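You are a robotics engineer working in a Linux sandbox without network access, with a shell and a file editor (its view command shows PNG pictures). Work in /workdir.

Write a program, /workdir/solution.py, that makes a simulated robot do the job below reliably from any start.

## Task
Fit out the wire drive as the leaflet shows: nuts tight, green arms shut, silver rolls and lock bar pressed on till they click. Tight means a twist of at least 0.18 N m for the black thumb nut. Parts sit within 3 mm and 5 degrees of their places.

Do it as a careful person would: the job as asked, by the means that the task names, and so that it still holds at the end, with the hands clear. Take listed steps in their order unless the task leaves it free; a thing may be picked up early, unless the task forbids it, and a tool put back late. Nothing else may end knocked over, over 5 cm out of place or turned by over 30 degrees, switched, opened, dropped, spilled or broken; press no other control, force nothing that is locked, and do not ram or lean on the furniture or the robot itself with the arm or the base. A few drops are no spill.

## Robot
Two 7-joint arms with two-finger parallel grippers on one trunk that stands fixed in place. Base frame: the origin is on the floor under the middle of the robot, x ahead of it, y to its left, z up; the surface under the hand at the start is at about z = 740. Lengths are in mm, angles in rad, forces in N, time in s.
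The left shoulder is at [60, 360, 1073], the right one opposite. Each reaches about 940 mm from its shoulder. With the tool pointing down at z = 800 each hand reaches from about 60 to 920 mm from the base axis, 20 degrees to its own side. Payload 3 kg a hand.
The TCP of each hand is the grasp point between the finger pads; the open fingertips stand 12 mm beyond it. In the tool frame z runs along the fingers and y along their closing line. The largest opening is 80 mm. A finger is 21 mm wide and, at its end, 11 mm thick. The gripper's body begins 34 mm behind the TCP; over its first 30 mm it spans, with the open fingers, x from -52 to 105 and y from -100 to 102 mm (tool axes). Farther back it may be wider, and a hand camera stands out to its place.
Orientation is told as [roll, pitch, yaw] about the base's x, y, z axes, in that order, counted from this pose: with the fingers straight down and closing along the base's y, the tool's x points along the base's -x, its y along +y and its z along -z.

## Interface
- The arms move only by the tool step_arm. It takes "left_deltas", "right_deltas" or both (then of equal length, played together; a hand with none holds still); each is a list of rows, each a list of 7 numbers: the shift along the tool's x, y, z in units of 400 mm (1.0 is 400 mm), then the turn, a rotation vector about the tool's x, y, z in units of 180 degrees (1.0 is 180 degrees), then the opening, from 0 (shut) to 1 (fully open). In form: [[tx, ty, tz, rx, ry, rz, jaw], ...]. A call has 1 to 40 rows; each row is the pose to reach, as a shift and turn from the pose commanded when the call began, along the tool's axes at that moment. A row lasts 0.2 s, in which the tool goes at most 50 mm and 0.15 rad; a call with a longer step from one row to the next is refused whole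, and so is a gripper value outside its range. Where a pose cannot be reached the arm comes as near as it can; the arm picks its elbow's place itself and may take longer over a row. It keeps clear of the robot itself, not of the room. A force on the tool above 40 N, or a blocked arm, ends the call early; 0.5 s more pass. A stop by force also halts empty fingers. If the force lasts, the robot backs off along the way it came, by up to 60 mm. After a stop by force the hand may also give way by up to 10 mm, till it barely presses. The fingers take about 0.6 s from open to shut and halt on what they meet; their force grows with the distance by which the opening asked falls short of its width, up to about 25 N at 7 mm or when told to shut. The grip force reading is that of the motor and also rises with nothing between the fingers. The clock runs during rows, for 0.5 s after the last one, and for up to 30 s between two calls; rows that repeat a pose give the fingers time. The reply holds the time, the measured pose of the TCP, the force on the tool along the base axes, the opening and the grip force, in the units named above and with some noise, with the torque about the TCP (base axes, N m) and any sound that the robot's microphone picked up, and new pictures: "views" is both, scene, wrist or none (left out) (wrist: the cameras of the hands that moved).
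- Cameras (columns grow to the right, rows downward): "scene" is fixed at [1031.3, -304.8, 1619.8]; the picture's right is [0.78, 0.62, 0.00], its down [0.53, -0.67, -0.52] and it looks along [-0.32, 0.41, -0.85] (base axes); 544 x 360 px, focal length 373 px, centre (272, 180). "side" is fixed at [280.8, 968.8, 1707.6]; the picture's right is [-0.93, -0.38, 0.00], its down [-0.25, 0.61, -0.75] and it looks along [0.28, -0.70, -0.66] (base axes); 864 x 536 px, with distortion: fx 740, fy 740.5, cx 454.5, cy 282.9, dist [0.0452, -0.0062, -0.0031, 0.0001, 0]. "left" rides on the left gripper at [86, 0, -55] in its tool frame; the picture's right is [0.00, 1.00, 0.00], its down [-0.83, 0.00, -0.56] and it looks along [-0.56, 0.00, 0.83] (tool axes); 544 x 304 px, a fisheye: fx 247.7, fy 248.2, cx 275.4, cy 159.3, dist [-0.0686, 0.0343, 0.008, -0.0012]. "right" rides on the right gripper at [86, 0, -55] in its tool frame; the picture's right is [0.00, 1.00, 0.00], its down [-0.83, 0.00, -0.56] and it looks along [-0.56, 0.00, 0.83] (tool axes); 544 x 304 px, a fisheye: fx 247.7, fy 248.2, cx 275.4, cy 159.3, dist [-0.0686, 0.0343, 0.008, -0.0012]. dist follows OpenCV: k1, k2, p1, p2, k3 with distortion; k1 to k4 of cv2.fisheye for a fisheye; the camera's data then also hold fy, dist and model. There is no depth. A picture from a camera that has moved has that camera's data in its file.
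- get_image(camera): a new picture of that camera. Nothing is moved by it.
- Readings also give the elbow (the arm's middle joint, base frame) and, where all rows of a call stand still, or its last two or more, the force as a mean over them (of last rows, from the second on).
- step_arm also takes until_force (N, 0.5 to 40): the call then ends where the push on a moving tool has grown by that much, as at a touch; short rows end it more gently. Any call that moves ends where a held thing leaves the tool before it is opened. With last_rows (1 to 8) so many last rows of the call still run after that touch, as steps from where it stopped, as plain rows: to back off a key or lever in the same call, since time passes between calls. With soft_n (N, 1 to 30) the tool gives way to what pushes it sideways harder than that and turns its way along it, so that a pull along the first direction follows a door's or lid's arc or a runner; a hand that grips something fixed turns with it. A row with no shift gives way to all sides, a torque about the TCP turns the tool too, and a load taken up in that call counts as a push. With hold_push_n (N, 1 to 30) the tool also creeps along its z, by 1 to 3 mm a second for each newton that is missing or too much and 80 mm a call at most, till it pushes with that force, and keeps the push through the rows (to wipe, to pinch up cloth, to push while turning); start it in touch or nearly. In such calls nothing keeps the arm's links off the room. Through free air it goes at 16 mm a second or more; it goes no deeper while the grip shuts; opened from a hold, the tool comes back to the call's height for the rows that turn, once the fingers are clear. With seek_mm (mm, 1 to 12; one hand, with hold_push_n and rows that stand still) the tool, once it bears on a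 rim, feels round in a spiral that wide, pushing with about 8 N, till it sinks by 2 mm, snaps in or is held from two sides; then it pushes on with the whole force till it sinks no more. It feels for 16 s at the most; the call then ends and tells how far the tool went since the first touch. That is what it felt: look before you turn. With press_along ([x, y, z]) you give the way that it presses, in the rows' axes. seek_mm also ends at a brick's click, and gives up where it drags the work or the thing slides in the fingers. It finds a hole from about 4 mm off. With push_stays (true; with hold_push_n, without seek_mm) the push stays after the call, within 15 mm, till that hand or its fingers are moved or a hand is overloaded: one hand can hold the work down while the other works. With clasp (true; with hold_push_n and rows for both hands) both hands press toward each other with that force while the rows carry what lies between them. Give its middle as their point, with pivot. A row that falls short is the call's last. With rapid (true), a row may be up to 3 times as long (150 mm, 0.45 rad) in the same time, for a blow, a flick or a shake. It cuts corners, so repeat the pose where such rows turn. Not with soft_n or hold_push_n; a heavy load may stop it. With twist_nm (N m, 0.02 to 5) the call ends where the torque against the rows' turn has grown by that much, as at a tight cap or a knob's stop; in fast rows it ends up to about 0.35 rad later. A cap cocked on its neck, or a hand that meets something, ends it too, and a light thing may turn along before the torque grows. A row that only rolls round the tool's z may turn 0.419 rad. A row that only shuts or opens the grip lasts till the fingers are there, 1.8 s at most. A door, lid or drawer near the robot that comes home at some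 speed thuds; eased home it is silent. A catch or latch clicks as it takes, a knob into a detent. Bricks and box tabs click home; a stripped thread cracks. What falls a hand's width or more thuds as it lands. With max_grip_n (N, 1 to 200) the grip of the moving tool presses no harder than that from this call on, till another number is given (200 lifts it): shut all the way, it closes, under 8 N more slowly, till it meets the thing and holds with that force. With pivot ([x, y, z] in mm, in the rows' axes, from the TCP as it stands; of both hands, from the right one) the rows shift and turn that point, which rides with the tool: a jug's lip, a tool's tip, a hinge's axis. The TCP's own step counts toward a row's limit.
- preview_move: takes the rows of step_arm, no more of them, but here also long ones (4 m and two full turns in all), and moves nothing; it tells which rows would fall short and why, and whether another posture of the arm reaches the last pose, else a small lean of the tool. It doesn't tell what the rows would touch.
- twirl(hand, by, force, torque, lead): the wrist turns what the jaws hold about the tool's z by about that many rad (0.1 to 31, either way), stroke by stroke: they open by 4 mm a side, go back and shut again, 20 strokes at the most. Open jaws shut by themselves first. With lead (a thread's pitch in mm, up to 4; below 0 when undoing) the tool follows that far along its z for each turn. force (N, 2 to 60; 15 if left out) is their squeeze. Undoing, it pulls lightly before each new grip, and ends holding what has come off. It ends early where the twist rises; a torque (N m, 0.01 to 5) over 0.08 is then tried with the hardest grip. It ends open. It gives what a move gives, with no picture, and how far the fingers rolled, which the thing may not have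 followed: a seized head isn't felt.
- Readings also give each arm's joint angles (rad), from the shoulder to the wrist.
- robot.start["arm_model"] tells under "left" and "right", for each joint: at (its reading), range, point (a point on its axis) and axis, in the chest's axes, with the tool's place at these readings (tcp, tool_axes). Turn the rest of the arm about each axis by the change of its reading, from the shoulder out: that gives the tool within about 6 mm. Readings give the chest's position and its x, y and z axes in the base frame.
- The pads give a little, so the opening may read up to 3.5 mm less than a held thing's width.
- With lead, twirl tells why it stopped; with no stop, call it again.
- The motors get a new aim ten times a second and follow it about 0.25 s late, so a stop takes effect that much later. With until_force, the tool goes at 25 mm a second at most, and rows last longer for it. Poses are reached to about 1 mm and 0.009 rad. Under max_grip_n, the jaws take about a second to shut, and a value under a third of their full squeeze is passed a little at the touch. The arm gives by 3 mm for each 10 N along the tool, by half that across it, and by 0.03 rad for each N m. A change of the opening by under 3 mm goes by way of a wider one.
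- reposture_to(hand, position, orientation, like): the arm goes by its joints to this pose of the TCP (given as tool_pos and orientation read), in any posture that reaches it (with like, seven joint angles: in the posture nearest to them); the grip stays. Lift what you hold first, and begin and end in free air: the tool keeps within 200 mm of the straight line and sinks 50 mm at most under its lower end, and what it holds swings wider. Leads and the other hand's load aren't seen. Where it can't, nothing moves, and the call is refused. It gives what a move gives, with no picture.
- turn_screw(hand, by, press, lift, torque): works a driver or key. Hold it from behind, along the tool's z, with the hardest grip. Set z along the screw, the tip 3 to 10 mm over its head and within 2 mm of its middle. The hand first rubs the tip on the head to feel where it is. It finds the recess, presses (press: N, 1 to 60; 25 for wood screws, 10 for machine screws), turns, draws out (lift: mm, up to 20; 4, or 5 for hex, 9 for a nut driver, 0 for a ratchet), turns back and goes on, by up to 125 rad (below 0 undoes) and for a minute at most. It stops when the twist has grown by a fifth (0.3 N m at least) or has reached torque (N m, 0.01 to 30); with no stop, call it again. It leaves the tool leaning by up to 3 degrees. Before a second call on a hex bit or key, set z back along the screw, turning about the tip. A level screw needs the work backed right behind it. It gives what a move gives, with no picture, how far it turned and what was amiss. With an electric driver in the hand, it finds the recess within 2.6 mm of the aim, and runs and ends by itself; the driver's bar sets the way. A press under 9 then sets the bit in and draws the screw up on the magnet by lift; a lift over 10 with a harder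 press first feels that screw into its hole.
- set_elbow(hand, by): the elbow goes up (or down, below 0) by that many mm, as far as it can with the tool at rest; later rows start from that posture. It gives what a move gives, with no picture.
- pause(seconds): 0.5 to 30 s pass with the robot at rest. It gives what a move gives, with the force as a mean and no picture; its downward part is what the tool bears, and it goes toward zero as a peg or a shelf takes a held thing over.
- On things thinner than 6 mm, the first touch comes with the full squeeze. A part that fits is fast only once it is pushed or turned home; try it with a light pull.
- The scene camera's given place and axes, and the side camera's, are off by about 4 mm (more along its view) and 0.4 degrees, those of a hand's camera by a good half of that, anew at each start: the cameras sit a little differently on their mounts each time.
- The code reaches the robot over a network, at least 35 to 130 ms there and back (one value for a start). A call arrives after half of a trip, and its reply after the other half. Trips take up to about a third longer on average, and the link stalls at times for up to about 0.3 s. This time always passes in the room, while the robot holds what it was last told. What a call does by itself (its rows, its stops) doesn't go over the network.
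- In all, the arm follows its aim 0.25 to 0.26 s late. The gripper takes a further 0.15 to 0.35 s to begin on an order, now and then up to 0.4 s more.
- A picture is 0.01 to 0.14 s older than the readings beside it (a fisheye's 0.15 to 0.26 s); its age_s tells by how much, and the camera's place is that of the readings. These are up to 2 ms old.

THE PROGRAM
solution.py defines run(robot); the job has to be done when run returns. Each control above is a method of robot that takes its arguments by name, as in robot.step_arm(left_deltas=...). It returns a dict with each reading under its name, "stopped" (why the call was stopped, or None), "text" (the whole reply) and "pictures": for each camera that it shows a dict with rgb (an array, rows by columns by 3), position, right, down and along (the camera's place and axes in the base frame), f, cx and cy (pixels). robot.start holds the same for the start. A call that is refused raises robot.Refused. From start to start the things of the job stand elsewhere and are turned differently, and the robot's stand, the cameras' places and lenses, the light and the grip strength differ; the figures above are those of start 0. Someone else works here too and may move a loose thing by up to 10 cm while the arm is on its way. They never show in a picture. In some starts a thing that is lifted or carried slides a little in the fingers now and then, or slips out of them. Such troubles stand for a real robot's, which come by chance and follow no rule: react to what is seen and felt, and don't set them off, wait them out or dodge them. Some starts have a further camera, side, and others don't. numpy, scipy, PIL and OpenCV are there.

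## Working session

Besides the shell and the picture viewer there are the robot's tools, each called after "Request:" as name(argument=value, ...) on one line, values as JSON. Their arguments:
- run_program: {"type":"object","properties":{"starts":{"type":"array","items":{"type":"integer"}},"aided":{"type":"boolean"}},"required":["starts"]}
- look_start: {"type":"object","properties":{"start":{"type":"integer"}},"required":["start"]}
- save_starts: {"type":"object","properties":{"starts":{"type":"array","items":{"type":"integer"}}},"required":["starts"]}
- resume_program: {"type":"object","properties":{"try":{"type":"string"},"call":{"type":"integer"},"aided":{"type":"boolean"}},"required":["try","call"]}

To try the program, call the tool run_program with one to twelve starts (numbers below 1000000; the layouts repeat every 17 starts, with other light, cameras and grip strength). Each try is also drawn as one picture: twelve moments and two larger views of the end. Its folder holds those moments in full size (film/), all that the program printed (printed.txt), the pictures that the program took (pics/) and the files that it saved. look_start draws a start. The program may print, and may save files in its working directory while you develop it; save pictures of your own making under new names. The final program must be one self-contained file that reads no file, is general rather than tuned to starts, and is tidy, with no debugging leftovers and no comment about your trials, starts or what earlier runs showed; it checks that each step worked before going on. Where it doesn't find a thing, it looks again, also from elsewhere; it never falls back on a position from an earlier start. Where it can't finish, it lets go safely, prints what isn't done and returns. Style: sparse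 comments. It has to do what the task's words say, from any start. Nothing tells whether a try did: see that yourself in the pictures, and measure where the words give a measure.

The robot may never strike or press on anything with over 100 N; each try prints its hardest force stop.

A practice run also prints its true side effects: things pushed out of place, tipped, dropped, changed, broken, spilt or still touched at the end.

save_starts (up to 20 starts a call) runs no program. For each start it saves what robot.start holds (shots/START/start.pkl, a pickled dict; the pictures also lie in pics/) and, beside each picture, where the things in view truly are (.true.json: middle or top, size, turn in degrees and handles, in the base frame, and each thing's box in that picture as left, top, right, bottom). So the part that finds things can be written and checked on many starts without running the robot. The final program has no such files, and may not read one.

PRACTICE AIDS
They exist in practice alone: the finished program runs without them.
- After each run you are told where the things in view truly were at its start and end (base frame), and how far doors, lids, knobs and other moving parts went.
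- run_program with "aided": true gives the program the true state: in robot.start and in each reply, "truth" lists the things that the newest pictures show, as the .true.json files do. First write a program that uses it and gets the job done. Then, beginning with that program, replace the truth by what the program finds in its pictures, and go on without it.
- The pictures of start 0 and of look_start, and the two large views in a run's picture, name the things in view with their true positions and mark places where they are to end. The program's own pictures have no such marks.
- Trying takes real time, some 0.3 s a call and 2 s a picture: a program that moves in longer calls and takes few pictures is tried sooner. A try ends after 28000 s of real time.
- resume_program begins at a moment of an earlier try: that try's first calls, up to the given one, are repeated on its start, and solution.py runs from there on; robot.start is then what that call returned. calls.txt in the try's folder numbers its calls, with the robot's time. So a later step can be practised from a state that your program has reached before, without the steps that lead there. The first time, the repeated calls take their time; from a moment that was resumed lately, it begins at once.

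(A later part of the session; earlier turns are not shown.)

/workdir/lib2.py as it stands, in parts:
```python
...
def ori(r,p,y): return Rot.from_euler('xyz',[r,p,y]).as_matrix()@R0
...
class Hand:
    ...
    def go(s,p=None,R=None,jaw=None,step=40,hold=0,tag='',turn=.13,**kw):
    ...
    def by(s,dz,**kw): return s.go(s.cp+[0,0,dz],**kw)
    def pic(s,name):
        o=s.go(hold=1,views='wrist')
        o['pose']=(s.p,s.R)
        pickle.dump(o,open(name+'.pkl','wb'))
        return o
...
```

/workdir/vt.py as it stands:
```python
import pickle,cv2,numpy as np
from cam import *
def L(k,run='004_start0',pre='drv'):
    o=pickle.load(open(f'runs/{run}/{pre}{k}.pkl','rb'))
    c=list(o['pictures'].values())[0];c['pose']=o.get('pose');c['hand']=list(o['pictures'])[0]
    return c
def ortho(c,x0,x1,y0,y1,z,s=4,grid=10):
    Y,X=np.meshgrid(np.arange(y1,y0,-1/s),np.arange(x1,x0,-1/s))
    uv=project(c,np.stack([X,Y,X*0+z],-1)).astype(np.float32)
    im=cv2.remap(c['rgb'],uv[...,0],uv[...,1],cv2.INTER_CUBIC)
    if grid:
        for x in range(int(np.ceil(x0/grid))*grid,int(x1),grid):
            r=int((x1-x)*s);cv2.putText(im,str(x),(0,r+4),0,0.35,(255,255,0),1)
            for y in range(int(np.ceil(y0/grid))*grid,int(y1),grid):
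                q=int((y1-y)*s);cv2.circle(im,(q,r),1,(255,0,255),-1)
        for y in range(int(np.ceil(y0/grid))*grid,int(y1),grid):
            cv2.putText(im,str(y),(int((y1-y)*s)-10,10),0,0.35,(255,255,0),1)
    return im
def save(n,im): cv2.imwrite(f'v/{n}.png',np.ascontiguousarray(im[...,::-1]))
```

```bash
cd /workdir && python3 -c "
import pickle,json,numpy as np
for s in range(17):
    T={}
    import glob
    for f in sorted(glob.glob(f'shots/{s}/pics/*.true.json')):
        d=json.load(open(f))
        d=d if isinstance(d,list) else d.get('things',d)
        for t in d:
            T[(t['name'],tuple(np.round(t.get('centre',[0,0,0]))))]=t
    o=pickle.load(open(f'shots/{s}/start.pkl','rb'))
    print(s,list(o['pictures']),o['left_tool_pos'],o['right_tool_pos'],o['left_orientation'],o['chest position'])
    print('   ',' | '.join(f\"{k[0].split()[0][:4]} {int(k[1][0])},{int(k[1][1])}\" for k in sorted(T) if 'arm' not in k[0]))
"; cat runs/011_start0/printed.txt | head -80
```

```text
0 ['scene', 'right', 'left', 'side'] [523.1, 293.9, 1090.5] [617.5, -213.2, 1080.4] [0.0, 0.0, 0.0] [-0.1, -0.0, 1073.0]
    blac 633,138 | blac 898,238 | blue 817,384 | gold 651,325 | gold 670,233 | red 821,-116 | silv 604,-101 | silv 640,-203 | whit 745,261 | yell 809,328
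1 ['scene', 'right', 'left', 'side'] [513.4, 260.8, 1107.1] [508.0, -175.0, 1105.2] [0.0, 0.0, 0.0] [-0.1, -0.1, 1073.0]
    blac 770,326 | blac 841,194 | blue 821,396 | gold 704,237 | gold 761,390 | red 820,-126 | silv 606,-136 | silv 726,-290 | whit 825,296 | yell 769,263
2 ['scene', 'right', 'left', 'side'] [591.6, 343.6, 1031.2] [575.4, -161.9, 1025.9] [0.0, 0.0, 0.0] [0.1, -0.2, 1073.1]
    blac 743,222 | blac 760,322 | blue 839,357 | gold 600,343 | gold 628,269 | red 681,-217 | silv 599,-247 | silv 616,-114 | whit 824,265 | yell 911,292
3 ['scene', 'right', 'left', 'side'] [413.0, 309.8, 1093.9] [544.1, -182.3, 1069.3] [0.0, 0.0, 0.0] [0.1, 0.0, 1073.0]
    blac 774,269 | blac 790,369 | blue 743,387 | gold 598,196 | gold 696,278 | red 725,-235 | silv 617,-60 | silv 666,-125 | whit 798,214 | yell 732,337
4 ['scene', 'right', 'left', 'side'] [494.7, 332.6, 1023.4] [629.1, -251.4, 1079.9] [0.0, 0.0, 0.0] [0.1, -0.0, 1073.1]
    blac 671,236 | blac 729,332 | blue 738,427 | gold 616,126 | gold 649,345 | red 797,-130 | silv 615,-148 | silv 698,-265 | whit 845,225 | yell 785,269
5 ['scene', 'right', 'left', 'side'] [599.6, 300.3, 1083.0] [547.1, -159.5, 1057.4] [0.0, 0.0, 0.0] [0.1, 0.1, 1073.0]
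    blac 782,223 | blac 864,200 | blue 800,310 | gold 643,338 | gold 685,271 | red 834,-212 | silv 622,-231 | silv 722,-154 | whit 848,261 | yell 837,324
6 ['scene', 'right', 'left', 'side'] [476.0, 225.2, 1115.6] [600.5, -185.7, 1063.3] [0.0, 0.0, 0.0] [0.0, 0.1, 1072.9]
    blac 656,316 | blac 777,271 | blue 861,351 | gold 619,236 | gold 713,237 | red 755,-162 | silv 604,-204 | silv 623,-98 | whit 839,267 | yell 776,220
7 ['scene', 'right', 'left', 'side'] [492.8, 333.8, 1106.1] [600.7, -185.3, 1080.4] [0.0, 0.0, 0.0] [-0.2, -0.0, 1073.0]
    blac 792,364 | blac 799,230 | blue 719,400 | gold 589,282 | gold 678,222 | red 907,-193 | silv 597,-152 | silv 687,-237 | whit 747,248 | yell 822,298
8 ['scene', 'right', 'left', 'side'] [552.8, 277.0, 1020.6] [624.7, -107.6, 1069.1] [0.0, 0.0, 0.0] [0.2, 0.1, 1073.0]
    blac 744,294 | blac 764,222 | blue 853,382 | gold 659,261 | gold 680,333 | leaf 980,33 | red 814,-181 | silv 589,-116 | silv 671,-192 | whit 830,233 | yell 790,369
9 ['scene', 'right', 'left', 'side'] [510.8, 290.0, 1050.3] [588.9, -170.5, 1012.6] [0.0, 0.0, 0.0] [-0.1, 0.2, 1072.8]
    blac 674,295 | blac 817,185 | blue 794,360 | gold 617,179 | gold 703,376 | red 883,-206 | silv 633,-246 | silv 688,-129 | whit 861,286 | yell 784,241
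10 ['scene', 'right', 'left', 'side'] [554.8, 378.7, 1020.0] [579.4, -127.8, 1052.3] [0.0, 0.0, 0.0] [0.0, 0.1, 1073.0]
    blac 803,263 | blac 803,347 | blue 813,400 | gold 670,341 | gold 703,258 | red 898,-193 | silv 622,-128 | silv 661,-279 | whit 849,279 | yell 734,332
11 ['scene', 'right', 'left', 'side'] [524.9, 267.1, 1010.0] [594.7, -126.2, 1079.4] [0.0, 0.0, 0.0] [0.0, -0.1, 1072.8]
    blac 674,265 | blac 837,198 | blue 724,355 | gold 594,221 | gold 646,376 | red 790,-231 | silv 651,-229 | silv 652,-146 | whit 768,301 | yell 775,234
12 ['scene', 'right', 'left', 'side'] [495.9, 302.7, 1069.7] [566.7, -151.9, 1070.8] [0.0, 0.0, 0.0] [0.0, -0.2, 1073.1]
    blac 714,356 | blac 739,271 | blue 820,389 | gold 612,307 | gold 638,239 | red 832,-196 | silv 615,-164 | silv 716,-233 | whit 801,267 | yell 767,315
13 ['scene', 'right', 'left', 'side'] [542.7, 313.0, 1066.5] [612.3, -167.7, 1057.4] [0.0, 0.0, 0.0] [-0.0, 0.1, 1073.0]
    blac 753,255 | blac 812,377 | blue 775,308 | gold 583,350 | gold 634,219 | red 782,-169 | silv 601,-245 | silv 639,-141 | whit 806,202 | yell 939,241
14 ['scene', 'right', 'left', 'side'] [579.4, 274.9, 1051.2] [525.7, -128.4, 1031.3] [0.0, 0.0, 0.0] [-0.0, -0.0, 1073.1]
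    blac 683,260 | blac 760,267 | blue 827,383 | gold 649,187 | gold 705,348 | red 793,-132 | silv 608,-69 | silv 727,-188 | whit 828,263 | yell 847,204
15 ['scene', 'right', 'left', 'side'] [525.7, 295.2, 1058.1] [661.4, -148.8, 1068.9] [0.0, 0.0, 0.0] [0.1, -0.0, 1073.2]
    blac 736,234 | blac 770,318 | blue 860,417 | gold 677,241 | gold 689,310 | red 767,-148 | silv 668,-131 | silv 693,-275 | whit 774,267 | yell 814,284
16 ['scene', 'right', 'left', 'side'] [492.5, 286.7, 1094.2] [650.4, -172.0, 1103.9] [0.0, 0.0, 0.0] [0.0, -0.1, 1073.1]
    blac 735,250 | blac 794,351 | blue 750,371 | gold 622,239 | gold 695,325 | red 831,-168 | silv 598,-155 | silv 662,-154 | whit 781,228 | yell 944,286
0.0 start [ 523.1  293.9 1090.5] [0.0, 0.0, 0.0] F [0.1, -0.2, -0.7] T [-0.02, -0.01, 0.0] o 80.0 0.0  
0.0 start [ 617.5 -213.2 1080.4] [0.0, 0.0, 0.0] F [0.9, 0.5, -0.8] T [-0.01, -0.01, 0.0] o 80.0 0.1  
11.8 down [816.6 384.7 768.5] [-0.004, 0.002, -1.03] F [-0.7, 0.1, 0.1] T [0.0, 0.01, -0.04] o 26.6 0.1  
13.4 grip [816.7 384.7 768.8] [-0.002, 0.002, -1.03] F [1.0, -0.5, 0.6] T [-0.03, 0.01, 0.04] o 11.4 25.1  
14.8 lift [816.5 384.5 827.5] [-0.004, 0.002, -1.03] F [0.6, 0.1, -0.3] T [0.03, 0.02, -0.02] o 11.4 24.6  
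21.2 ins 1.5 0 [716.8 129.6 816.9] [0.002, 0.0, -1.569] F [-0.3, 0.4, 0.1] T [0.01, 0.02, 0.0] o 11.4 25.2 stopped in row 4 (left hand): the force on the tool changed by as much as was asked; the c 
23.2 push [716.  129.2 815.3] [-0.002, 0.0, -1.569] F [-5.5, 1.0, 7.7] T [-0.02, 0.13, -0.01] o 11.4 25.4  
   truth [([716.0, 128.0, 803.0], -90.0, 1, None)]
24.2 !! [717.1 129.  835.5] [0.002, 0.0, -1.569] F [0.0, -0.3, 0.3] T [0.01, -0.01, 0.01] o 11.4 25.0  
27.3 ins 0 1.5 [715.  132.3 817.7] [0.002, 0.0, -1.569] F [0.7, -0.9, -0.4] T [0.01, 0.02, 0.01] o 11.4 25.5 stopped in row 4 (left hand): the force on the tool changed by as much as was asked; the c 
29.2 push [715.5 131.9 817.6] [0.007, 0.002, -1.569] F [0.6, 0.6, 8.0] T [0.12, -0.03, 0.01] o 11.4 24.5  
   truth [([716.0, 131.0, 806.0], -90.0, 0, None)]
30.1 !! [715.5 134.3 834.4] [0.002, 0.0, -1.567] F [-0.1, -0.2, -0.4] T [0.05, -0.05, 0.02] o 11.4 24.9  
33.2 ins 2.5 0 [717.9 128.7 817.9] [0.002, 0.0, -1.578] F [0.2, -0.3, 0.4] T [0.0, -0.01, 0.0] o 11.4 25.0 stopped in row 4 (left hand): the force on the tool changed by as much as was asked; the c 
35.2 push [718.2 128.6 817.8] [0.007, 0.0, -1.576] F [-1.3, 1.1, 8.1] T [0.04, 0.0, 0.0] o 11.4 25.1  
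   truth [([718.0, 128.0, 806.0], -90.0, 0, None)]
36.1 !! [716.3 130.1 835.2] [0.0, 0.002, -1.576] F [0.7, 0.0, -1.0] T [-0.01, 0.02, 0.02] o 11.4 24.8  
39.0 ins 0 2.5 [716.2 131.3 817.8] [0.002, 0.002, -1.569] F [0.4, -0.1, 0.7] T [-0.02, 0.0, 0.03] o 11.4 25.1 stopped in row 4 (left hand): the force on the tool changed by as much as was asked; the c 
41.0 push [716.5 131.4 817.7] [0.005, 0.002, -1.569] F [-0.7, -0.3, 8.7] T [0.11, 0.0, -0.01] o 11.4 25.0  
   truth [([716.0, 131.0, 806.0], -90.0, 0, None)]
41.9 !! [716.3 132.5 834.7] [0.0, 0.002, -1.569] F [-0.2, 0.0, -0.3] T [-0.04, 0.02, 0.03] o 11.4 24.7  
44.8 ins 2.5 2 [717.9 131.9 817.9] [0.002, 0.002, -1.569] F [-0.5, -0.1, 0.7] T [0.02, 0.0, 0.01] o 11.4 24.9 stopped in row 3 (left hand): the force on the tool changed by as much as was asked; the c 
49.3 seek [715.4 128.8 808.9] [0.0, 0.002, -1.571] F [-0.1, 0.3, 0.5] T [0.01, -0.01, 0.02] o 11.4 24.8 stopped in row 3 (left hand): it sank and bears again, or is held from two sides; the comm ['the left tool went since the first touch: [-3.1, -2.6, -9.0]']
   truth [([715.0, 128.0, 797.0], -90.0, 0, None)]
50.8 open [715.4 128.7 808.9] [0.0, 0.002, -1.571] F [-0.3, 0.3, 0.2] T [-0.01, 0.03, 0.01] o 26.5 0.0  
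   truth [([715.0, 128.0, 797.0], -90.0, 0, None)]
57.6 at pin [799.9  95.4 803.6] [0.0, 0.0, -0.304] F [-0.3, 0.5, -0.2] T [-0.01, 0.0, 0.0] o 0.0 18.0  
59.0 arm 45 [796.3  91.5 803.6] [0.0, 0.0, -0.305] F [0.4, 0.9, 0.0] T [0.02, 0.0, 0.02] o 0.0 18.6  
60.3 arm 38 [789.   86.2 803.4] [0.0, 0.0, -0.304] F [1.7, -1.6, -0.4] T [-0.01, -0.02, 0.03] o 0.0 18.0  
61.7 arm 28 [780.2  82.1 803.4] [0.0, 0.0, -0.305] F [0.9, 0.8, 0.4] T [0.03, -0.01, 0.02] o 0.0 18.6  
63.1 arm 18 [770.5  79.2 803.2] [0.0, 0.0, -0.305] F [0.0, -1.0, 0.6] T [-0.05, -0.01, 0.01] o 0.0 18.2  
64.5 arm 13 [764.4  79.  803. ] [0.0, 0.0, -0.305] F [-0.1, -0.2, 0.3] T [0.01, -0.02, 0.0] o 0.0 18.7  
65.9 arm 9 [759.7  78.7 803. ] [0.0, 0.0, -0.305] F [-0.3, 0.6, -0.3] T [0.03, -0.02, 0.02] o 0.0 18.5  
67.3 arm 6 [757.   79.4 803.9] [0.0, 0.0, -0.304] F [-0.5, -0.8, 0.6] T [-0.02, 0.0, -0.01] o 0.0 18.0  
68.6 arm 4 [754.5  78.7 803.1] [0.0, 0.0, -0.305] F [0.1, 0.3, -0.3] T [-0.02, 0.01, 0.0] o 0.0 17.5  
70.0 arm 2 [752.5  78.9 802.5] [0.0, 0.0, -0.304] F [-0.3, -0.4, 0.2] T [0.02, -0.05, 0.0] o 0.0 18.4  
71.4 arm 0 [749.8  79.3 802.1] [0.0, 0.0, -0.306] F [0.0, -0.5, -0.3] T [-0.05, -0.02, -0.01] o 0.0 17.9  
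72.8 arm -2 [749.3  79.6 802.1] [0.0, -0.006, -0.304] F [4.9, -2.8, -1.2] T [0.03, -0.04, 0.02] o 0.0 17.6  
74.2 arm -4 [749.4  79.6 802. ] [-0.002, -0.012, -0.304] F [17.7, -5.4, -6.3] T [-0.06, -0.18, -0.04] o 0.0 18.3  
74.9 !! [754.6  80.6 803.4] [0.0, 0.0, -0.306] F [0.4, 0.1, -0.4] T [-0.01, 0.04, 0.02] o 0.0 18.3  
   truth [([759.0, 100.0, 787.0], None, None, -0.0), ([789.0, -12.0, 787.0], None, None, 45.0)]
80.1 at pin [800.3   6.5 802.7] [0.0, -0.168, -0.295] F [-0.7, -0.2, -0.4] T [0.02, -0.02, 0.01] o 0.0 18.9  
81.5 arm 45 [795.8   9.4 803.3] [0.0, -0.168, -0.295] F [-0.6, -0.5, 0.3] T [-0.01, -0.03, 0.0] o 0.0 18.6  
82.9 arm 38 [790.   13.7 803.7] [0.0, -0.168, -0.293] F [-0.2, 0.2, -0.1] T [-0.03, -0.02, 0.03] o 0.0 17.6  
84.3 arm 28 [780.2  17.8 803.1] [0.0, -0.168, -0.293] F [2.1, 0.8, -0.3] T [0.01, -0.03, 0.02] o 0.0 17.9  
85.6 arm 18 [770.5  21.1 803.4] [0.0, -0.168, -0.293] F [-0.3, -0.5, 0.4] T [-0.05, 0.02, 0.0] o 0.0 18.7  
87.0 arm 13 [764.3  20.9 803.1] [0.0, -0.17, -0.293] F [1.4, -1.6, 0.4] T [0.03, -0.05, 0.0] o 0.0 18.3  
88.4 arm 9 [760.4  20.6 803.3] [0.0, -0.17, -0.293] F [2.6, -2.4, -0.1] T [-0.03, 0.02, 0.04] o 0.0 18.1  
89.8 arm 6 [756.3  20.  803.2] [0.0, -0.17, -0.293] F [2.5, -2.0, -0.7] T [-0.03, -0.02, 0.04] o 0.0 18.3  
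91.2 arm 4 [754.4  19.8 803.2] [0.0, -0.17, -0.293] F [1.5, -2.6, 0.6] T [0.01, -0.02, 0.08] o 0.0 18.5  
92.6 arm 2 [752.7  21.4 803.4] [0.0, -0.17, -0.295] F [-0.6, 0.0, -0.4] T [0.03, 0.0, -0.01] o 0.0 18.6  
94.0 arm 0 [750.9  20.4 803.1] [0.0, -0.17, -0.293] F [1.8, 0.8, -1.5] T [0.01, 0.02, -0.03] o 0.0 17.8  
95.3 arm -2 [749.4  20.6 802.8] [0.002, -0.172, -0.291] F [8.7, -0.4, -2.1] T [0.0, -0.1, 0.04] o 0.0 18.5  
96.7 arm -4 [748.6  20.8 802.7] [0.002, -0.174, -0.288] F [13.1, 0.9, -2.9] T [0.04, -0.1, 0.09] o 0.0 18.6  
98.1 arm -6 [746.6  21.3 802.7] [0.005, -0.18, -0.284] F [23.3, 2.9, -5.0] T [0.05, -0.19, 0.17] o 0.0 17.7  
99.0 !! [751.7  17.4 802.6] [0.0, -0.168, -0.295] F [-0.7, 0.5, 0.9] T [0.02, -0.02, 0.0] o 0.0 17.7  
   truth [([759.0, 0.0, 787.0], None, None, -0.0), ([759.0, 100.0, 787.0], None, None, -0.0)]
108.5 down [ 604.4 -101.8  754.8] [0.0, -0.003, 0.496] F [0.1, 0.1, 1.3] T [0.01, 0.0, 0.04] o 54.0 0.1  
110.1 grip [ 604.4 -101.8  754.8] [0.002, -0.003, 0.496] F [-0.2, -1.0, -0.5] T [0.0, 0.0, 0.03] o 38.8 25.6  
111.5 lift [ 603.  -100.7  814.9] [0.0, -0.003, 0.496] F [-0.4, 0.7, -1.7] T [0.01, 0.04, 0.0] o 38.8 24.5  
117.4 above [734.7  86.4 817.5] [0.002, 0.002, 0.009] F [-0.6, 0.6, -1.4] T [0.01, 0.03, -0.02] o 38.8 25.1  
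120.7 ins [735.6  86.  801.3] [0.002, 0.0, 0.009] F [-1.4, -0.1, -0.3] T [-0.04, -0.06, -0.01] o 38.8 25.2 stopped in row 8 (left hand): the force on the tool changed by as much as was asked; the c ['heard: snap']
122.2 push 5 [735.6  86.  801.3] [0.002, 0.0, 0.009] F [1.7, -1.5, 3.5] T [0.0, 0.0, 0.0] o 38.8 24.9  
   truth [([735.0, 86.0, 792.0], -138.0, 0, None), ([640.0, -203.0, 746.0], -99.0, 0, None)]
123.9 push 10 [735.6  86.  801.3] [0.002, 0.0, 0.01] F [-0.9, -0.1, 8.4] T [0.07, 0.07, 0.07] o 38.8 24.6  
   truth [([736.0, 86.0, 792.0], -138.0, 0, None), ([640.0, -203.0, 746.0], -99.0, 0, None)]
125.6 push 15 [735.9  85.9 801.3] [0.0, -0.002, 0.012] F [-4.3, 0.0, 13.9] T [0.0, 0.07, 0.14] o 38.8 25.3  
   truth [([736.0, 86.0, 792.0], -137.0, 0, None), ([640.0, -203.0, 746.0], -99.0, 0, None)]
127.3 push 20 [736.6  85.8 799.4] [-0.002, -0.005, 0.011] F [-3.6, 0.9, 17.9] T [0.05, -0.01, 0.09] o 39.5 24.9  
   truth [([736.0, 86.0, 792.0], -137.0, 0, None), ([640.0, -203.0, 746.0], -99.0, 0, None)]
128.9 push 25 [737.2  85.4 798.2] [-0.002, -0.007, 0.015] F [-6.0, 0.9, 24.5] T [0.08, 0.05, 0.18] o 39.2 25.1  
   truth [([737.0, 86.0, 792.0], -137.0, 0, None), ([640.0, -203.0, 746.0], -99.0, 0, None)]
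130.6 push 30 [737.5  85.3 798.1] [-0.002, -0.009, 0.017] F [-7.0, 0.9, 30.4] T [0.12, 0.04, 0.46] o 39.2 24.8  
   truth [([737.0, 85.0, 792.0], -136.0, 0, None), ([640.0, -203.0, 746.0], -99.0, 0, None)]
133.1 open [737.2  85.4 798.1] [-0.002, -0.007, 0.015] F [-0.1, -0.4, 0.0] T [0.0, -0.01, 0.0] o 48.3 0.1  
134.7 !! [735.7  86.8 830.1] [0.0, 0.002, 0.005] F [0.3, 0.4, -0.1] T [0.03, -0.02, 0.01] o 48.3 0.0  
   truth [([736.0, 86.0, 792.0], -137.0, 0, None), ([640.0, -203.0, 746.0], -99.0, 0, None)]
147.6 down [ 820.1 -116.8  754.2] [0.001, 0.002, 1.183] F [0.1, 0.3, -0.4] T [0.0, 0.02, 0.03] o 35.7 0.0  
149.2 grip [ 820.1 -116.8  754.2] [0.001, 0.002, 1.183] F [0.4, 0.4, 0.1] T [-0.01, 0.01, 0.0] o 21.7 25.5  
150.6 lift [ 821.9 -115.1  814.4] [0.001, 0.0, 1.183] F [-0.9, 0.3, 0.8] T [0.0, 0.0, 0.02] o 21.7 24.7  
```

```bash
cd /workdir && ls runs/006_start0 runs/006_start0/* runs/011_start0/film runs/007_start10 | head -120; python3 -c "
import pickle,json,numpy as np,glob
for s in range(17):
    T={}
    for f in sorted(glob.glob(f'shots/{s}/pics/*.true.json')):
        for t in json.load(open(f))['things']:
            T[(t['name'],tuple(np.round(t.get('centre',[0,0,0]))))]=t
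    print(s,' | '.join(f\"{k[0].split()[0][:4]} {int(k[1][0])},{int(k[1][1])} y{T[k].get('yaw')}\" for k in sorted(T) if k[0][:3] in ('red','yel','whi','blu','lea')))
    for k in T:
        if k[0][:3]=='lea': print(T[k])
"
```

```text
runs/006_start0/calls.txt
runs/006_start0/film.png
runs/006_start0/g0.pkl
runs/006_start0/g1.pkl
runs/006_start0/g2.pkl
runs/006_start0/g3.pkl
runs/006_start0/l0.pkl
runs/006_start0/l40.pkl
runs/006_start0/l80.pkl
runs/006_start0/printed.txt
runs/006_start0/solution.py

runs/006_start0:
calls.txt
film
film.png
g0.pkl
g1.pkl
g2.pkl
g3.pkl
l0.pkl
l40.pkl
l80.pkl
pics
printed.txt
solution.py

runs/006_start0/film:
00_0s.png
01_7s.png
02_13s.png
03_28s.png
04_34s.png
05_39s.png
06_45s.png
07_50s.png
08_56s.png
09_67s.png
10_72s.png
11_76s.png

runs/006_start0/pics:
000_left.json
000_left.png
000_right.json
000_right.png
000_scene.json
000_scene.png
000_side.json
000_side.png
006_right.json
006_right.png
009_right.json
009_right.png
011_right.json
011_right.png
012_left.json
012_left.png
015_right.json
015_right.png
016_left.json
016_left.png
018_left.json
018_left.png

runs/007_start10:
film
film.png
pics
printed.txt
solution.py

runs/011_start0/film:
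00_0s.png
01_23s.png
02_41s.png
03_52s.png
04_74s.png
05_93s.png
06_121s.png
07_127s.png
08_144s.png
09_175s.png
10_193s.png
11_200s.png
0 blue 817,384 y-59.0 | red 821,-116 y-112.0 | whit 745,261 y-56.0 | yell 809,328 y-64.0
1 blue 821,396 y-90.0 | red 820,-126 y-56.0 | whit 825,296 y-88.0 | yell 769,263 y-75.0
2 blue 839,357 y-126.0 | red 681,-217 y-100.0 | whit 824,265 y-106.0 | yell 911,292 y-117.0
3 blue 743,387 y-75.0 | red 725,-235 y-108.0 | whit 798,214 y-79.0 | yell 732,337 y-76.0
4 blue 738,427 y-66.0 | red 797,-130 y-123.0 | whit 845,225 y-101.0 | yell 785,269 y-66.0
5 blue 800,310 y-121.0 | red 834,-212 y-77.0 | whit 848,261 y-114.0 | yell 837,324 y-86.0
6 blue 861,351 y-120.0 | red 755,-162 y-103.0 | whit 839,267 y-115.0 | yell 776,220 y-117.0
7 blue 719,400 y-76.0 | red 907,-193 y-118.0 | whit 747,248 y-83.0 | yell 822,298 y-117.0
8 blue 853,382 y-101.0 | leaf 980,33 y-87.0 | red 814,-181 y-90.0 | whit 830,233 y-93.0 | yell 790,369 y-123.0
{'name': 'leaflet', 'centre': [980.0, 33.0, 873.0], 'size': [420.0, 193.0, 265.0], 'yaw': -87.0, 'tilt': 0, 'foot_top_z': [740.0, 1005.0], 'box': [319, 134, 470, 330]}
9 blue 794,360 y-90.0 | red 883,-206 y-56.0 | whit 861,286 y-85.0 | yell 784,241 y-100.0
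10 blue 813,400 y-121.0 | red 898,-193 y-80.0 | whit 849,279 y-96.0 | yell 734,332 y-98.0
11 blue 724,355 y-56.0 | red 790,-231 y-93.0 | whit 768,301 y-88.0 | yell 775,234 y-57.0
12 blue 820,389 y-98.0 | red 832,-196 y-88.0 | whit 801,267 y-117.0 | yell 767,315 y-80.0
13 blue 775,308 y-124.0 | red 782,-169 y-123.0 | whit 806,202 y-76.0 | yell 939,241 y-98.0
14 blue 827,383 y-90.0 | red 793,-132 y-106.0 | whit 828,263 y-51.0 | yell 847,204 y-62.0
15 blue 860,417 y-118.0 | red 767,-148 y-102.0 | whit 774,267 y-83.0 | yell 814,284 y-109.0
16 blue 750,371 y-90.0 | red 831,-168 y-71.0 | whit 781,228 y-109.0 | yell 944,286 y-59.0
```

```bash
cd /workdir && python3 -c "
from vt import *
ims=[L(k,'006_start0','g')['rgb'] for k in range(4)]
ims=[cv2.resize(i,None,fx=1.6,fy=1.6,interpolation=cv2.INTER_CUBIC) for i in ims]
save('a',np.vstack([np.hstack(ims[:2]),np.hstack(ims[2:])]))
"; sed -n '/def run/,$p' runs/006_start0/solution.py; cat runs/006_start0/printed.txt
```

```text
def run(robot):
    L=Hand(robot,'left');Rr=Hand(robot,'right')
    L.go([600,120,950],ori(0,0,0),jaw=40)
    Rr.go([500,-150,960],ori(0,0,0))
    Rr.go([600,-60,990],ori(0,0,np.pi/2))
    Rr.go([600,-20,985],ori(0.6,0,np.pi/2))
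    Rr.pic('g0')
    L.go(R=ori(0,0,np.pi/2*.999)); Rr.pic('g1'); print(L.p,L.R)
    L.go(jaw=80,hold=2); Rr.pic('g2');L.pic('l80')
    L.go(jaw=0,hold=2); Rr.pic('g3');L.pic('l0')
    L.go(jaw=40,hold=2);L.pic('l40')
    Rr.go([500,-350,1000],ori(0,0,0))
    L.go([690,90,900],ori(0,0,0))
    def raw(d,w=(0,0,0),hold=0,**kw):
        p0=L.p;R0=L.R
        L.take(robot.step_arm(left_deltas=[[*(np.array(d)/400).tolist(),*(np.array(w)/np.pi).tolist(),.5]]*(1+hold),**kw))
        print(d,w,'moved',R0.T@(L.p-p0),Rot.from_matrix(R0.T@L.R).as_rotvec()*1000,'at',L.p)
    for k in range(2): raw([0,0,0])
    for k in range(4): raw([0.1,0,0])
    for k in range(4): raw([0.4,0,0])
    for k in range(4): raw([-0.4,0,0])
    for k in range(4): raw([0,1,0])
    for k in range(4): raw([0,0,3])
    for k in range(4): raw([0,0,-3],hold=5)
    for k in range(6): raw([0,0,30*(-1)**k])
    for k in range(4): raw([0,0,0],[0.002,0,0])
    for k in range(4): raw([0,0,0],[0,0,0.02])
    for k in range(4): raw([0,0,5],until_force=5)
    for k in range(4): raw([0.4,0,0],until_force=5)
    for k in range(4): raw([0,0,0.02])
0.0 start [ 523.1  293.9 1090.5] [0.0, 0.0, 0.0] F [0.1, -0.2, -0.7] T [-0.02, -0.01, 0.0] o 80.0 0.0  
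0.0 start [ 617.5 -213.2 1080.4] [0.0, 0.0, 0.0] F [0.9, 0.5, -0.8] T [-0.01, -0.01, 0.0] o 80.0 0.1  
[600.  120.2 949.6] [[-0. -1. -0.]
 [-1.  0. -0.]
 [ 0.  0. -1.]]
[0, 0, 0] (0, 0, 0) moved [0.7 0.8 0.1] [ 2.99  1.   -4.  ] at [689.5  89.2 901.5]
[0, 0, 0] (0, 0, 0) moved [0. 0. 0.] [0. 0. 0.] at [689.5  89.2 901.5]
[0.1, 0, 0] (0, 0, 0) moved [-0.3 -0.3  1.1] [0. 0. 0.] at [689.8  88.9 900.4]
[0.1, 0, 0] (0, 0, 0) moved [-0.  -0.  -0.1] [0. 0. 0.] at [689.8  88.9 900.5]
[0.1, 0, 0] (0, 0, 0) moved [0. 0. 0.] [0. 0. 0.] at [689.8  88.9 900.5]
[0.1, 0, 0] (0, 0, 0) moved [ 1.   1.  -0.7] [0. 0. 0.] at [688.8  89.9 901.2]
[0.4, 0, 0] (0, 0, 0) moved [-0.1 -0.   0. ] [0. 0. 0.] at [688.9  89.9 901.2]
[0.4, 0, 0] (0, 0, 0) moved [ 0.1  0.  -0. ] [0. 0. 0.] at [688.8  89.9 901.2]
[0.4, 0, 0] (0, 0, 0) moved [-0.1 -0.  -0.1] [0. 0. 0.] at [688.9  89.9 901.3]
[0.4, 0, 0] (0, 0, 0) moved [ 0.9 -0.7 -0.2] [0. 0. 0.] at [688.   89.2 901.5]
[-0.4, 0, 0] (0, 0, 0) moved [-0.8  0.7  1. ] [0. 0. 0.] at [688.8  89.9 900.5]
[-0.4, 0, 0] (0, 0, 0) moved [ 0.1  0.  -0. ] [0. 0. 0.] at [688.7  89.9 900.5]
[-0.4, 0, 0] (0, 0, 0) moved [-0.6  0.7  0. ] [0. 0. 0.] at [689.3  90.6 900.5]
[-0.4, 0, 0] (0, 0, 0) moved [-0.9 -0.9  0. ] [0. 0. 0.] at [690.2  89.7 900.5]
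[0, 1, 0] (0, 0, 0) moved [-0.   1.5  0.2] [0. 0. 0.] at [690.2  91.2 900.3]
[0, 1, 0] (0, 0, 0) moved [0. 0. 0.] [0. 0. 0.] at [690.2  91.2 900.3]
[0, 1, 0] (0, 0, 0) moved [-0.1  1.5 -0.2] [0. 0. 0.] at [690.3  92.7 900.5]
[0, 1, 0] (0, 0, 0) moved [ 0.79  1.4  -0.9 ] [0. 0. 0.] at [689.5  94.1 901.4]
[0, 0, 3] (0, 0, 0) moved [-0.59  0.7   3.5 ] [0. 0. 0.] at [690.1  94.8 897.9]
[0, 0, 3] (0, 0, 0) moved [ 0.91 -0.7   2.4 ] [0. 0. 0.] at [689.2  94.1 895.5]
[0, 0, 3] (0, 0, 0) moved [0.01 0.   2.8 ] [0. 0. 0.] at [689.2  94.1 892.7]
[0, 0, 3] (0, 0, 0) moved [-0.19  0.    3.5 ] [0. 0. 0.] at [689.4  94.1 889.2]
[0, 0, -3] (0, 0, 0) moved [ 0.09 -0.2  -3.1 ] [0. 0. 0.] at [689.3  93.9 892.3]
[0, 0, -3] (0, 0, 0) moved [-0.21  0.1  -3.  ] [0. 0. 0.] at [689.5  94.  895.3]
[0, 0, -3] (0, 0, 0) moved [-0.51  0.7  -3.3 ] [0. 0. 0.] at [690.   94.7 898.6]
[0, 0, -3] (0, 0, 0) moved [ 0.1 -1.5 -2.5] [0. 0. 0.] at [689.9  93.2 901.1]
[0, 0, 30] (0, 0, 0) moved [-0.11 -0.27 30.  ] [ 0. -2.  0.] at [690.1  92.9 871.1]
[0, 0, -30] (0, 0, 0) moved [ -0.04   0.77 -28.6 ] [-0.  2. -0.] at [690.   93.7 899.7]
[0, 0, 30] (0, 0, 0) moved [-0.31  0.63 29.4 ] [0. 0. 0.] at [690.4  94.3 870.3]
[0, 0, -30] (0, 0, 0) moved [ -0.09   0.57 -29.2 ] [0. 0. 0.] at [690.4  94.9 899.5]
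[0, 0, 30] (0, 0, 0) moved [-0.21 -0.57 28.3 ] [0. 0. 0.] at [690.7  94.3 871.2]
[0, 0, -30] (0, 0, 0) moved [  0.61   0.67 -29.5 ] [0. 0. 0.] at [690.   95.  900.7]
[0, 0, 0] [0.002, 0, 0] moved [-0.  -0.2 -0.4] [0. 0. 0.] at [690.   94.8 901.1]
[0, 0, 0] [0.002, 0, 0] moved [0. 0. 0.] [0. 0. 0.] at [690.   94.8 901.1]
[0, 0, 0] [0.002, 0, 0] moved [ 0.6 -0.8  1. ] [0. 0. 0.] at [689.4  94.  900.1]
[0, 0, 0] [0.002, 0, 0] moved [ 0.1  0.1 -0. ] [0. 0. 0.] at [689.3  94.1 900.1]
[0, 0, 0] [0, 0, 0.02] moved [-0.   0.1 -1.2] [13.06  0.14 19.  ] at [689.3  94.2 901.3]
[0, 0, 0] [0, 0, 0.02] moved [ 0.1 -0.1  0. ] [ 0.06  1.32 22.98] at [689.2  94.1 901.3]
[0, 0, 0] [0, 0, 0.02] moved [-0.1   0.01  0.1 ] [ 0.04  0.27 19.  ] at [689.3  94.1 901.2]
[0, 0, 0] [0, 0, 0.02] moved [ 0.01  0.1  -0.  ] [ 0.03  0.22 16.  ] at [689.3  94.2 901.2]
[0, 0, 5] (0, 0, 0) moved [ 0.09 -0.14  4.6 ] [0. 0. 0.] at [689.2  94.  896.6]
[0, 0, 5] (0, 0, 0) moved [-0.17  0.3   5.9 ] [0. 0. 0.] at [689.4  94.2 890.7]
[0, 0, 5] (0, 0, 0) moved [-0.22 -0.32  4.41] [ 0.   -2.    0.03] at [689.6  93.8 886.3]
[0, 0, 5] (0, 0, 0) moved [-0.2  -0.12  4.8 ] [0. 0. 0.] at [689.8  93.6 881.5]
[0.4, 0, 0] (0, 0, 0) moved [0.11 0.09 0.1 ] [-0.    2.   -0.03] at [689.7  93.7 881.4]
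[0.4, 0, 0] (0, 0, 0) moved [0.  0.  0.1] [0. 0. 0.] at [689.7  93.7 881.3]
[0.4, 0, 0] (0, 0, 0) moved [ 0.8  -0.06  0.2 ] [ 0.   -2.    0.03] at [688.9  93.7 881.1]
[0.4, 0, 0] (0, 0, 0) moved [ 0.1 -0.   0.2] [-0.    2.   -0.03] at [688.8  93.7 880.9]
[0, 0, 0.02] (0, 0, 0) moved [0. 0. 0.] [0. 0. 0.] at [688.8  93.7 880.9]
[0, 0, 0.02] (0, 0, 0) moved [0. 0. 0.] [0. 0. 0.] at [688.8  93.7 880.9]
[0, 0, 0.02] (0, 0, 0) moved [0. 0. 0.] [0. 0. 0.] at [688.8  93.7 880.9]
[0, 0, 0.02] (0, 0, 0) moved [0. 0. 0.] [0. 0. 0.] at [688.8  93.7 880.9]
```

View /workdir/v/a.png

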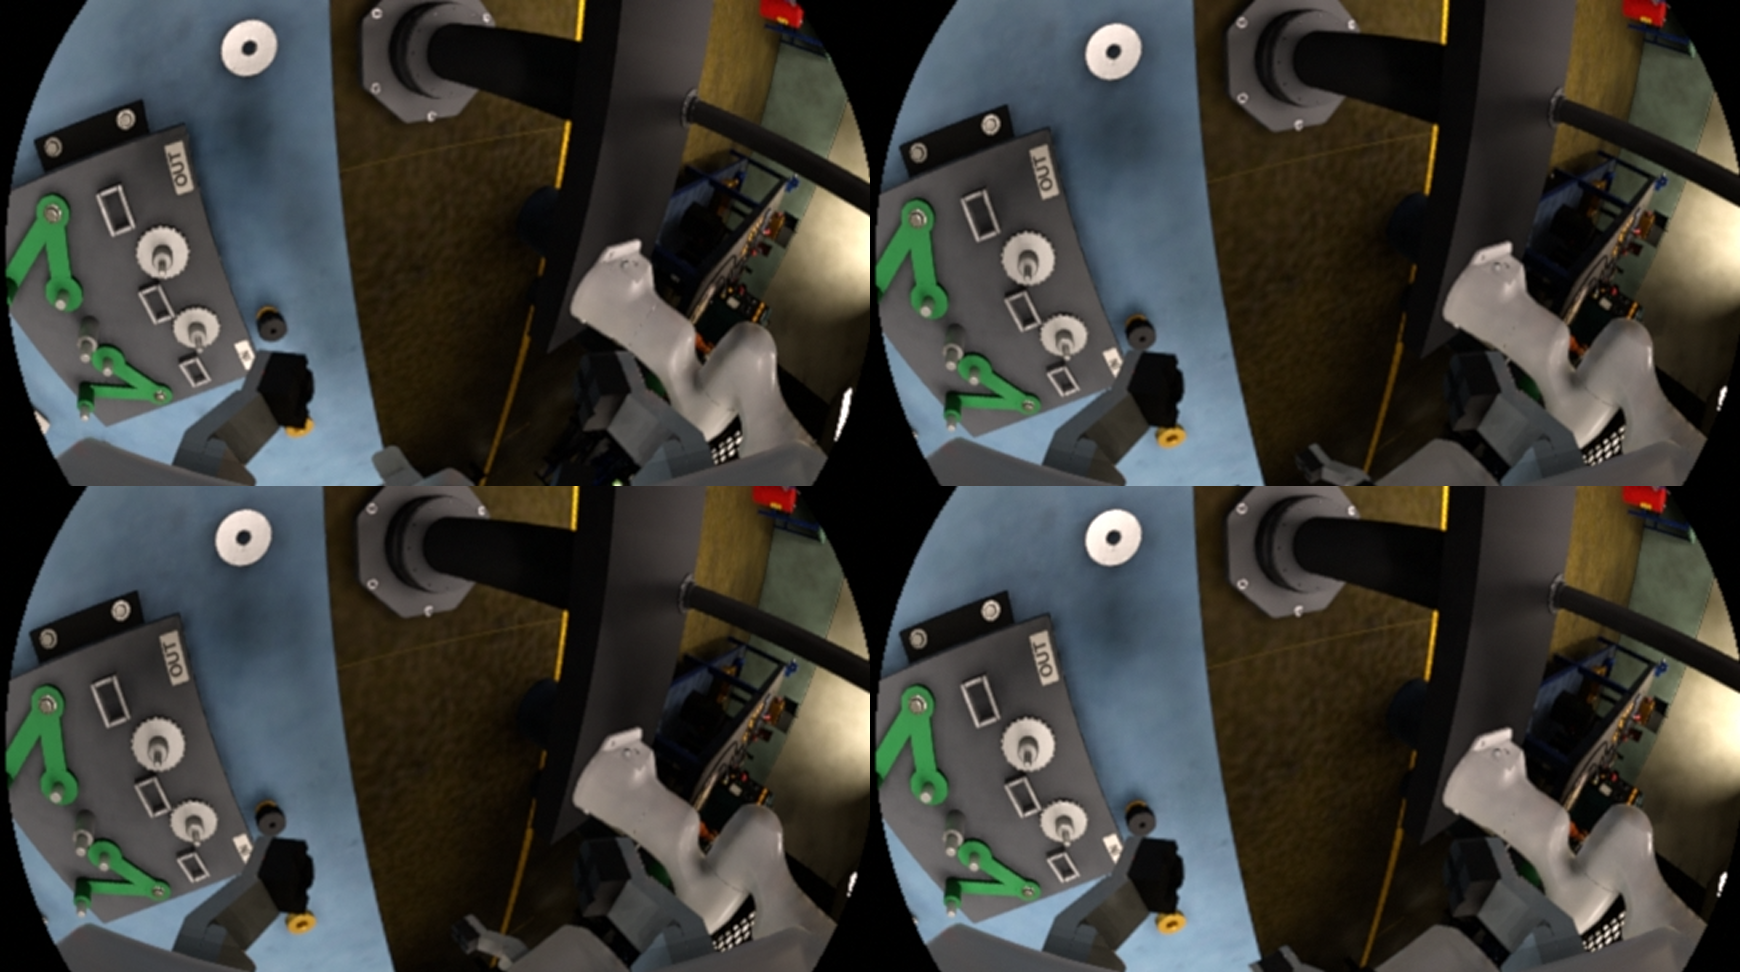

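```bash
cd /workdir && cat lib2.py > solution.py && cat >> solution.py <<'E'
def run(robot):
    L=Hand(robot,'left');Rr=Hand(robot,'right')
    L.go([560,130,950],ori(0,0,0),jaw=40)
    Rr.go([520,-200,1000],ori(0,0,0))
    Rr.go([560,-150,1000],ori(0,0,np.pi/2))
    Rr.go([560,-110,985],ori(0,-0.9,np.pi/2))
    Rr.pic('g0'); print(L.p,L.R); pickle.dump((L.p,L.R),open('p0.pkl','wb'))
    L.go(R=ori(0,0,-np.pi/2)); Rr.pic('g1'); pickle.dump((L.p,L.R),open('p1.pkl','wb'))
    Rr.go([500,-350,1000],ori(0,0,0))
    L.go([700,560,900],ori(0,0,0),jaw=30)
    for p in (-.35,-.52,-.7):
        L.go([700,560,830],ori(0,p,0));L.go([700,560,735],step=4,until_force=4,tag=f'low {p}');L.by(40)
    L.go([700,560,880],ori(0,0,-1.5));L.go([700,560,880],ori(0,0,-3.14))
    for p in (0,.35,.6,.8,.95,1.1):
        L.go([700,560,810],ori(0,p,-3.14));L.go([700,560,735],step=4,until_force=4,tag=f'up {p}');L.by(40)
        print(L.last['left_joint angles'],L.last['left_elbow'])
    L.go([700,560,900],ori(0,.8,-3.14))
    for yaw in (-3.14,-3.14+.3,-3.14-.4,-3.14+.54,-3.14+.8):
      for p in (.7,.85):
        L.go([900,286,860],ori(0,p,yaw));L.go([900,420,860]);L.go([943,360,775],hold=2,tag=f'far {yaw} {p}');print(L.last['left_joint angles'])
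        L.go([900,420,860])
E
python3 -c "import ast;ast.parse(open('/workdir/solution.py').read())"
```

```text
(no output)
```

Request:
run_program(starts=[3], aided=true)

```text
start 3: the program ran to its end; ended at 164 s after 79 calls; force stops 2, the hardest at 40 N; side effects: none; picture: runs/012_start3/film.png
truly, at the start (base frame, mm): gold drive roll middle [598.0, 196.0, 746.0], turned -97.0 degrees; gold drive roll middle [696.0, 278.0, 746.0], turned -84.0 degrees; blue wire guide middle [743.0, 387.0, 757.0], turned -75.0 degrees; yellow wire guide middle [732.0, 337.0, 757.0], turned -76.0 degrees; white wire guide middle [798.0, 214.0, 757.0], turned -79.0 degrees; black thumb nut middle [774.0, 269.0, 752.0], turned -116.0 degrees; silver pressure roll middle [617.0, -60.0, 746.0], turned -85.0 degrees; black thumb nut middle [790.0, 369.0, 752.0], turned -78.0 degrees; silver pressure roll middle [666.0, -125.0, 746.0], turned -84.0 degrees; red lock bar middle [725.0, -235.0, 748.0], turned -108.0 degrees; right pressure arm middle [789.0, -12.0, 787.0], turned to 45.0 degrees (shut 0.0, open 45.0)
truly, at the end (base frame, mm): gold drive roll middle [598.0, 196.0, 746.0], turned -97.0 degrees; gold drive roll middle [696.0, 278.0, 746.0], turned -84.0 degrees; blue wire guide middle [743.0, 387.0, 757.0], turned -75.0 degrees; yellow wire guide middle [732.0, 337.0, 757.0], turned -76.0 degrees; white wire guide middle [798.0, 214.0, 757.0], turned -79.0 degrees; black thumb nut middle [774.0, 269.0, 752.0], turned -116.0 degrees; silver pressure roll middle [617.0, -60.0, 746.0], turned -85.0 degrees; black thumb nut middle [790.0, 369.0, 752.0], turned -78.0 degrees; silver pressure roll middle [666.0, -125.0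, 746.0], turned -84.0 degrees; red lock bar middle [725.0, -235.0, 748.0], turned -108.0 degrees; left pressure arm middle [789.0, 112.0, 787.0], turned to 45.0 degrees (shut 0.0, open 45.0); leaflet middle [1060.0, 121.0, 873.0], turned -98.0 degrees
truly, parts that move: right pressure arm turns from 0 (shut) to 45 (open) degrees: 45 at the start, 45 to 45 on the way, 45 at the end; left pressure arm turns from 0 (shut) to 45 (open) degrees: 45 at the start, 45 to 45 on the way, 45 at the end
row 1 (row 1: joint 6, 7 at its end (1 is at the shoulder); short by 3.0 mm and 0.052 rad)']
84.6 up 1.1 [703.7 563.9 786.6] [0.037, 0.948, -3.138] F [0.3, -0.3, 0.7] T [0.0, 0.05, 0.0] o 29.6 0.0  ['left hand out of reach, approached as far as the arm can: row 9 (row 9: joint 6, 7 at its end (1 is at the shoulder); short by 6.0 mm and 0.017 rad)']
[-0.902, 0.908, 0.499, 2.073, -0.421, -0.56, -3.44] [273.4, 566.9, 1212.8]
94.2 far -3.14 0.7 [943.  359.9 774.6] [0.003, 0.7, -3.14] F [0.2, 0.2, -1.1] T [-0.01, 0.04, 0.01] o 29.6 0.0  
[-0.019, 1.421, 0.033, 0.789, -0.059, 0.232, -3.114]
101.6 far -3.14 0.85 [943.3 360.1 773.6] [-0.002, 0.848, -3.141] F [0.8, 1.1, 0.4] T [-0.01, 0.01, -0.01] o 29.6 0.0  
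[-0.009, 1.447, 0.009, 0.829, -0.054, 0.017, -3.1]
108.8 far -2.8400000000000003 0.7 [941.6 360.5 775.6] [-0.004, 0.698, -2.844] F [0.8, -0.3, -0.1] T [0.0, 0.01, -0.06] o 29.6 0.0  
[0.187, 1.45, -0.386, 0.768, 0.099, 0.312, -2.665]
116.0 far -2.8400000000000003 0.85 [943.9 360.2 773.6] [0.002, 0.85, -2.84] F [0.7, 0.0, 0.0] T [0.02, -0.04, 0.05] o 29.6 0.0  
[0.26, 1.513, -0.552, 0.803, 0.192, 0.131, -2.588]
123.6 far -3.54 0.7 [944.3 359.5 774.9] [0.0, 0.701, 2.743] F [1.1, -0.4, 0.3] T [0.01, -0.02, 0.03] o 29.6 0.1  
[-0.302, 1.604, 0.792, 0.62, -0.579, 0.454, -3.613]
130.9 far -3.54 0.85 [942.1 359.5 776.2] [-0.002, 0.852, 2.74] F [-0.8, 0.5, -0.6] T [-0.01, 0.0, 0.01] o 29.6 0.1  
[-0.415, 1.644, 0.934, 0.766, -0.737, 0.258, -3.613]
139.1 far -2.6 0.7 [942.5 359.9 775. ] [0.007, 0.702, -2.593] F [0.2, 0.0, -0.7] T [0.0, -0.01, -0.01] o 29.6 0.0  
[0.087, 1.559, -0.19, 0.471, -0.422, 0.585, -2.164]
146.7 far -2.6 0.85 [941.9 360.4 775.4] [0.007, 0.852, -2.592] F [0.1, 0.3, 0.6] T [-0.01, 0.0, 0.01] o 29.6 0.0  
[0.131, 1.456, -0.283, 0.703, -0.689, 0.4, -1.838]
154.0 far -2.34 0.7 [933.1 378.6 794.2] [-0.002, 0.703, -2.342] F [-0.1, -0.2, 0.4] T [0.01, -0.04, 0.03] o 29.6 0.0  ['left hand out of reach, approached as far as the arm can: row 3 (row 3: the arm is stretched; short by 13.0 mm and 0.0 rad)']
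[0.152, 1.518, -0.368, 0.49, -0.312, 0.756, -1.946]
156.6 !! [899.4 416.2 860.7] [-0.002, 0.703, -2.342] F [-0.5, 0.1, -0.3] T [0.01, -0.03, 0.0] o 29.6 0.1  
161.8 far -2.34 0.85 [936.8 365.6 787.1] [-0.002, 0.846, -2.34] F [-0.5, -1.0, 0.1] T [-0.01, -0.01, -0.03] o 29.6 0.1  ['left hand out of reach, approached as far as the arm can: row 4 (row 4: the arm is stretched; short by 11.0 mm and 0.0 rad)']
[0.213, 1.583, -0.541, 0.463, -0.323, 0.71, -1.798]
```

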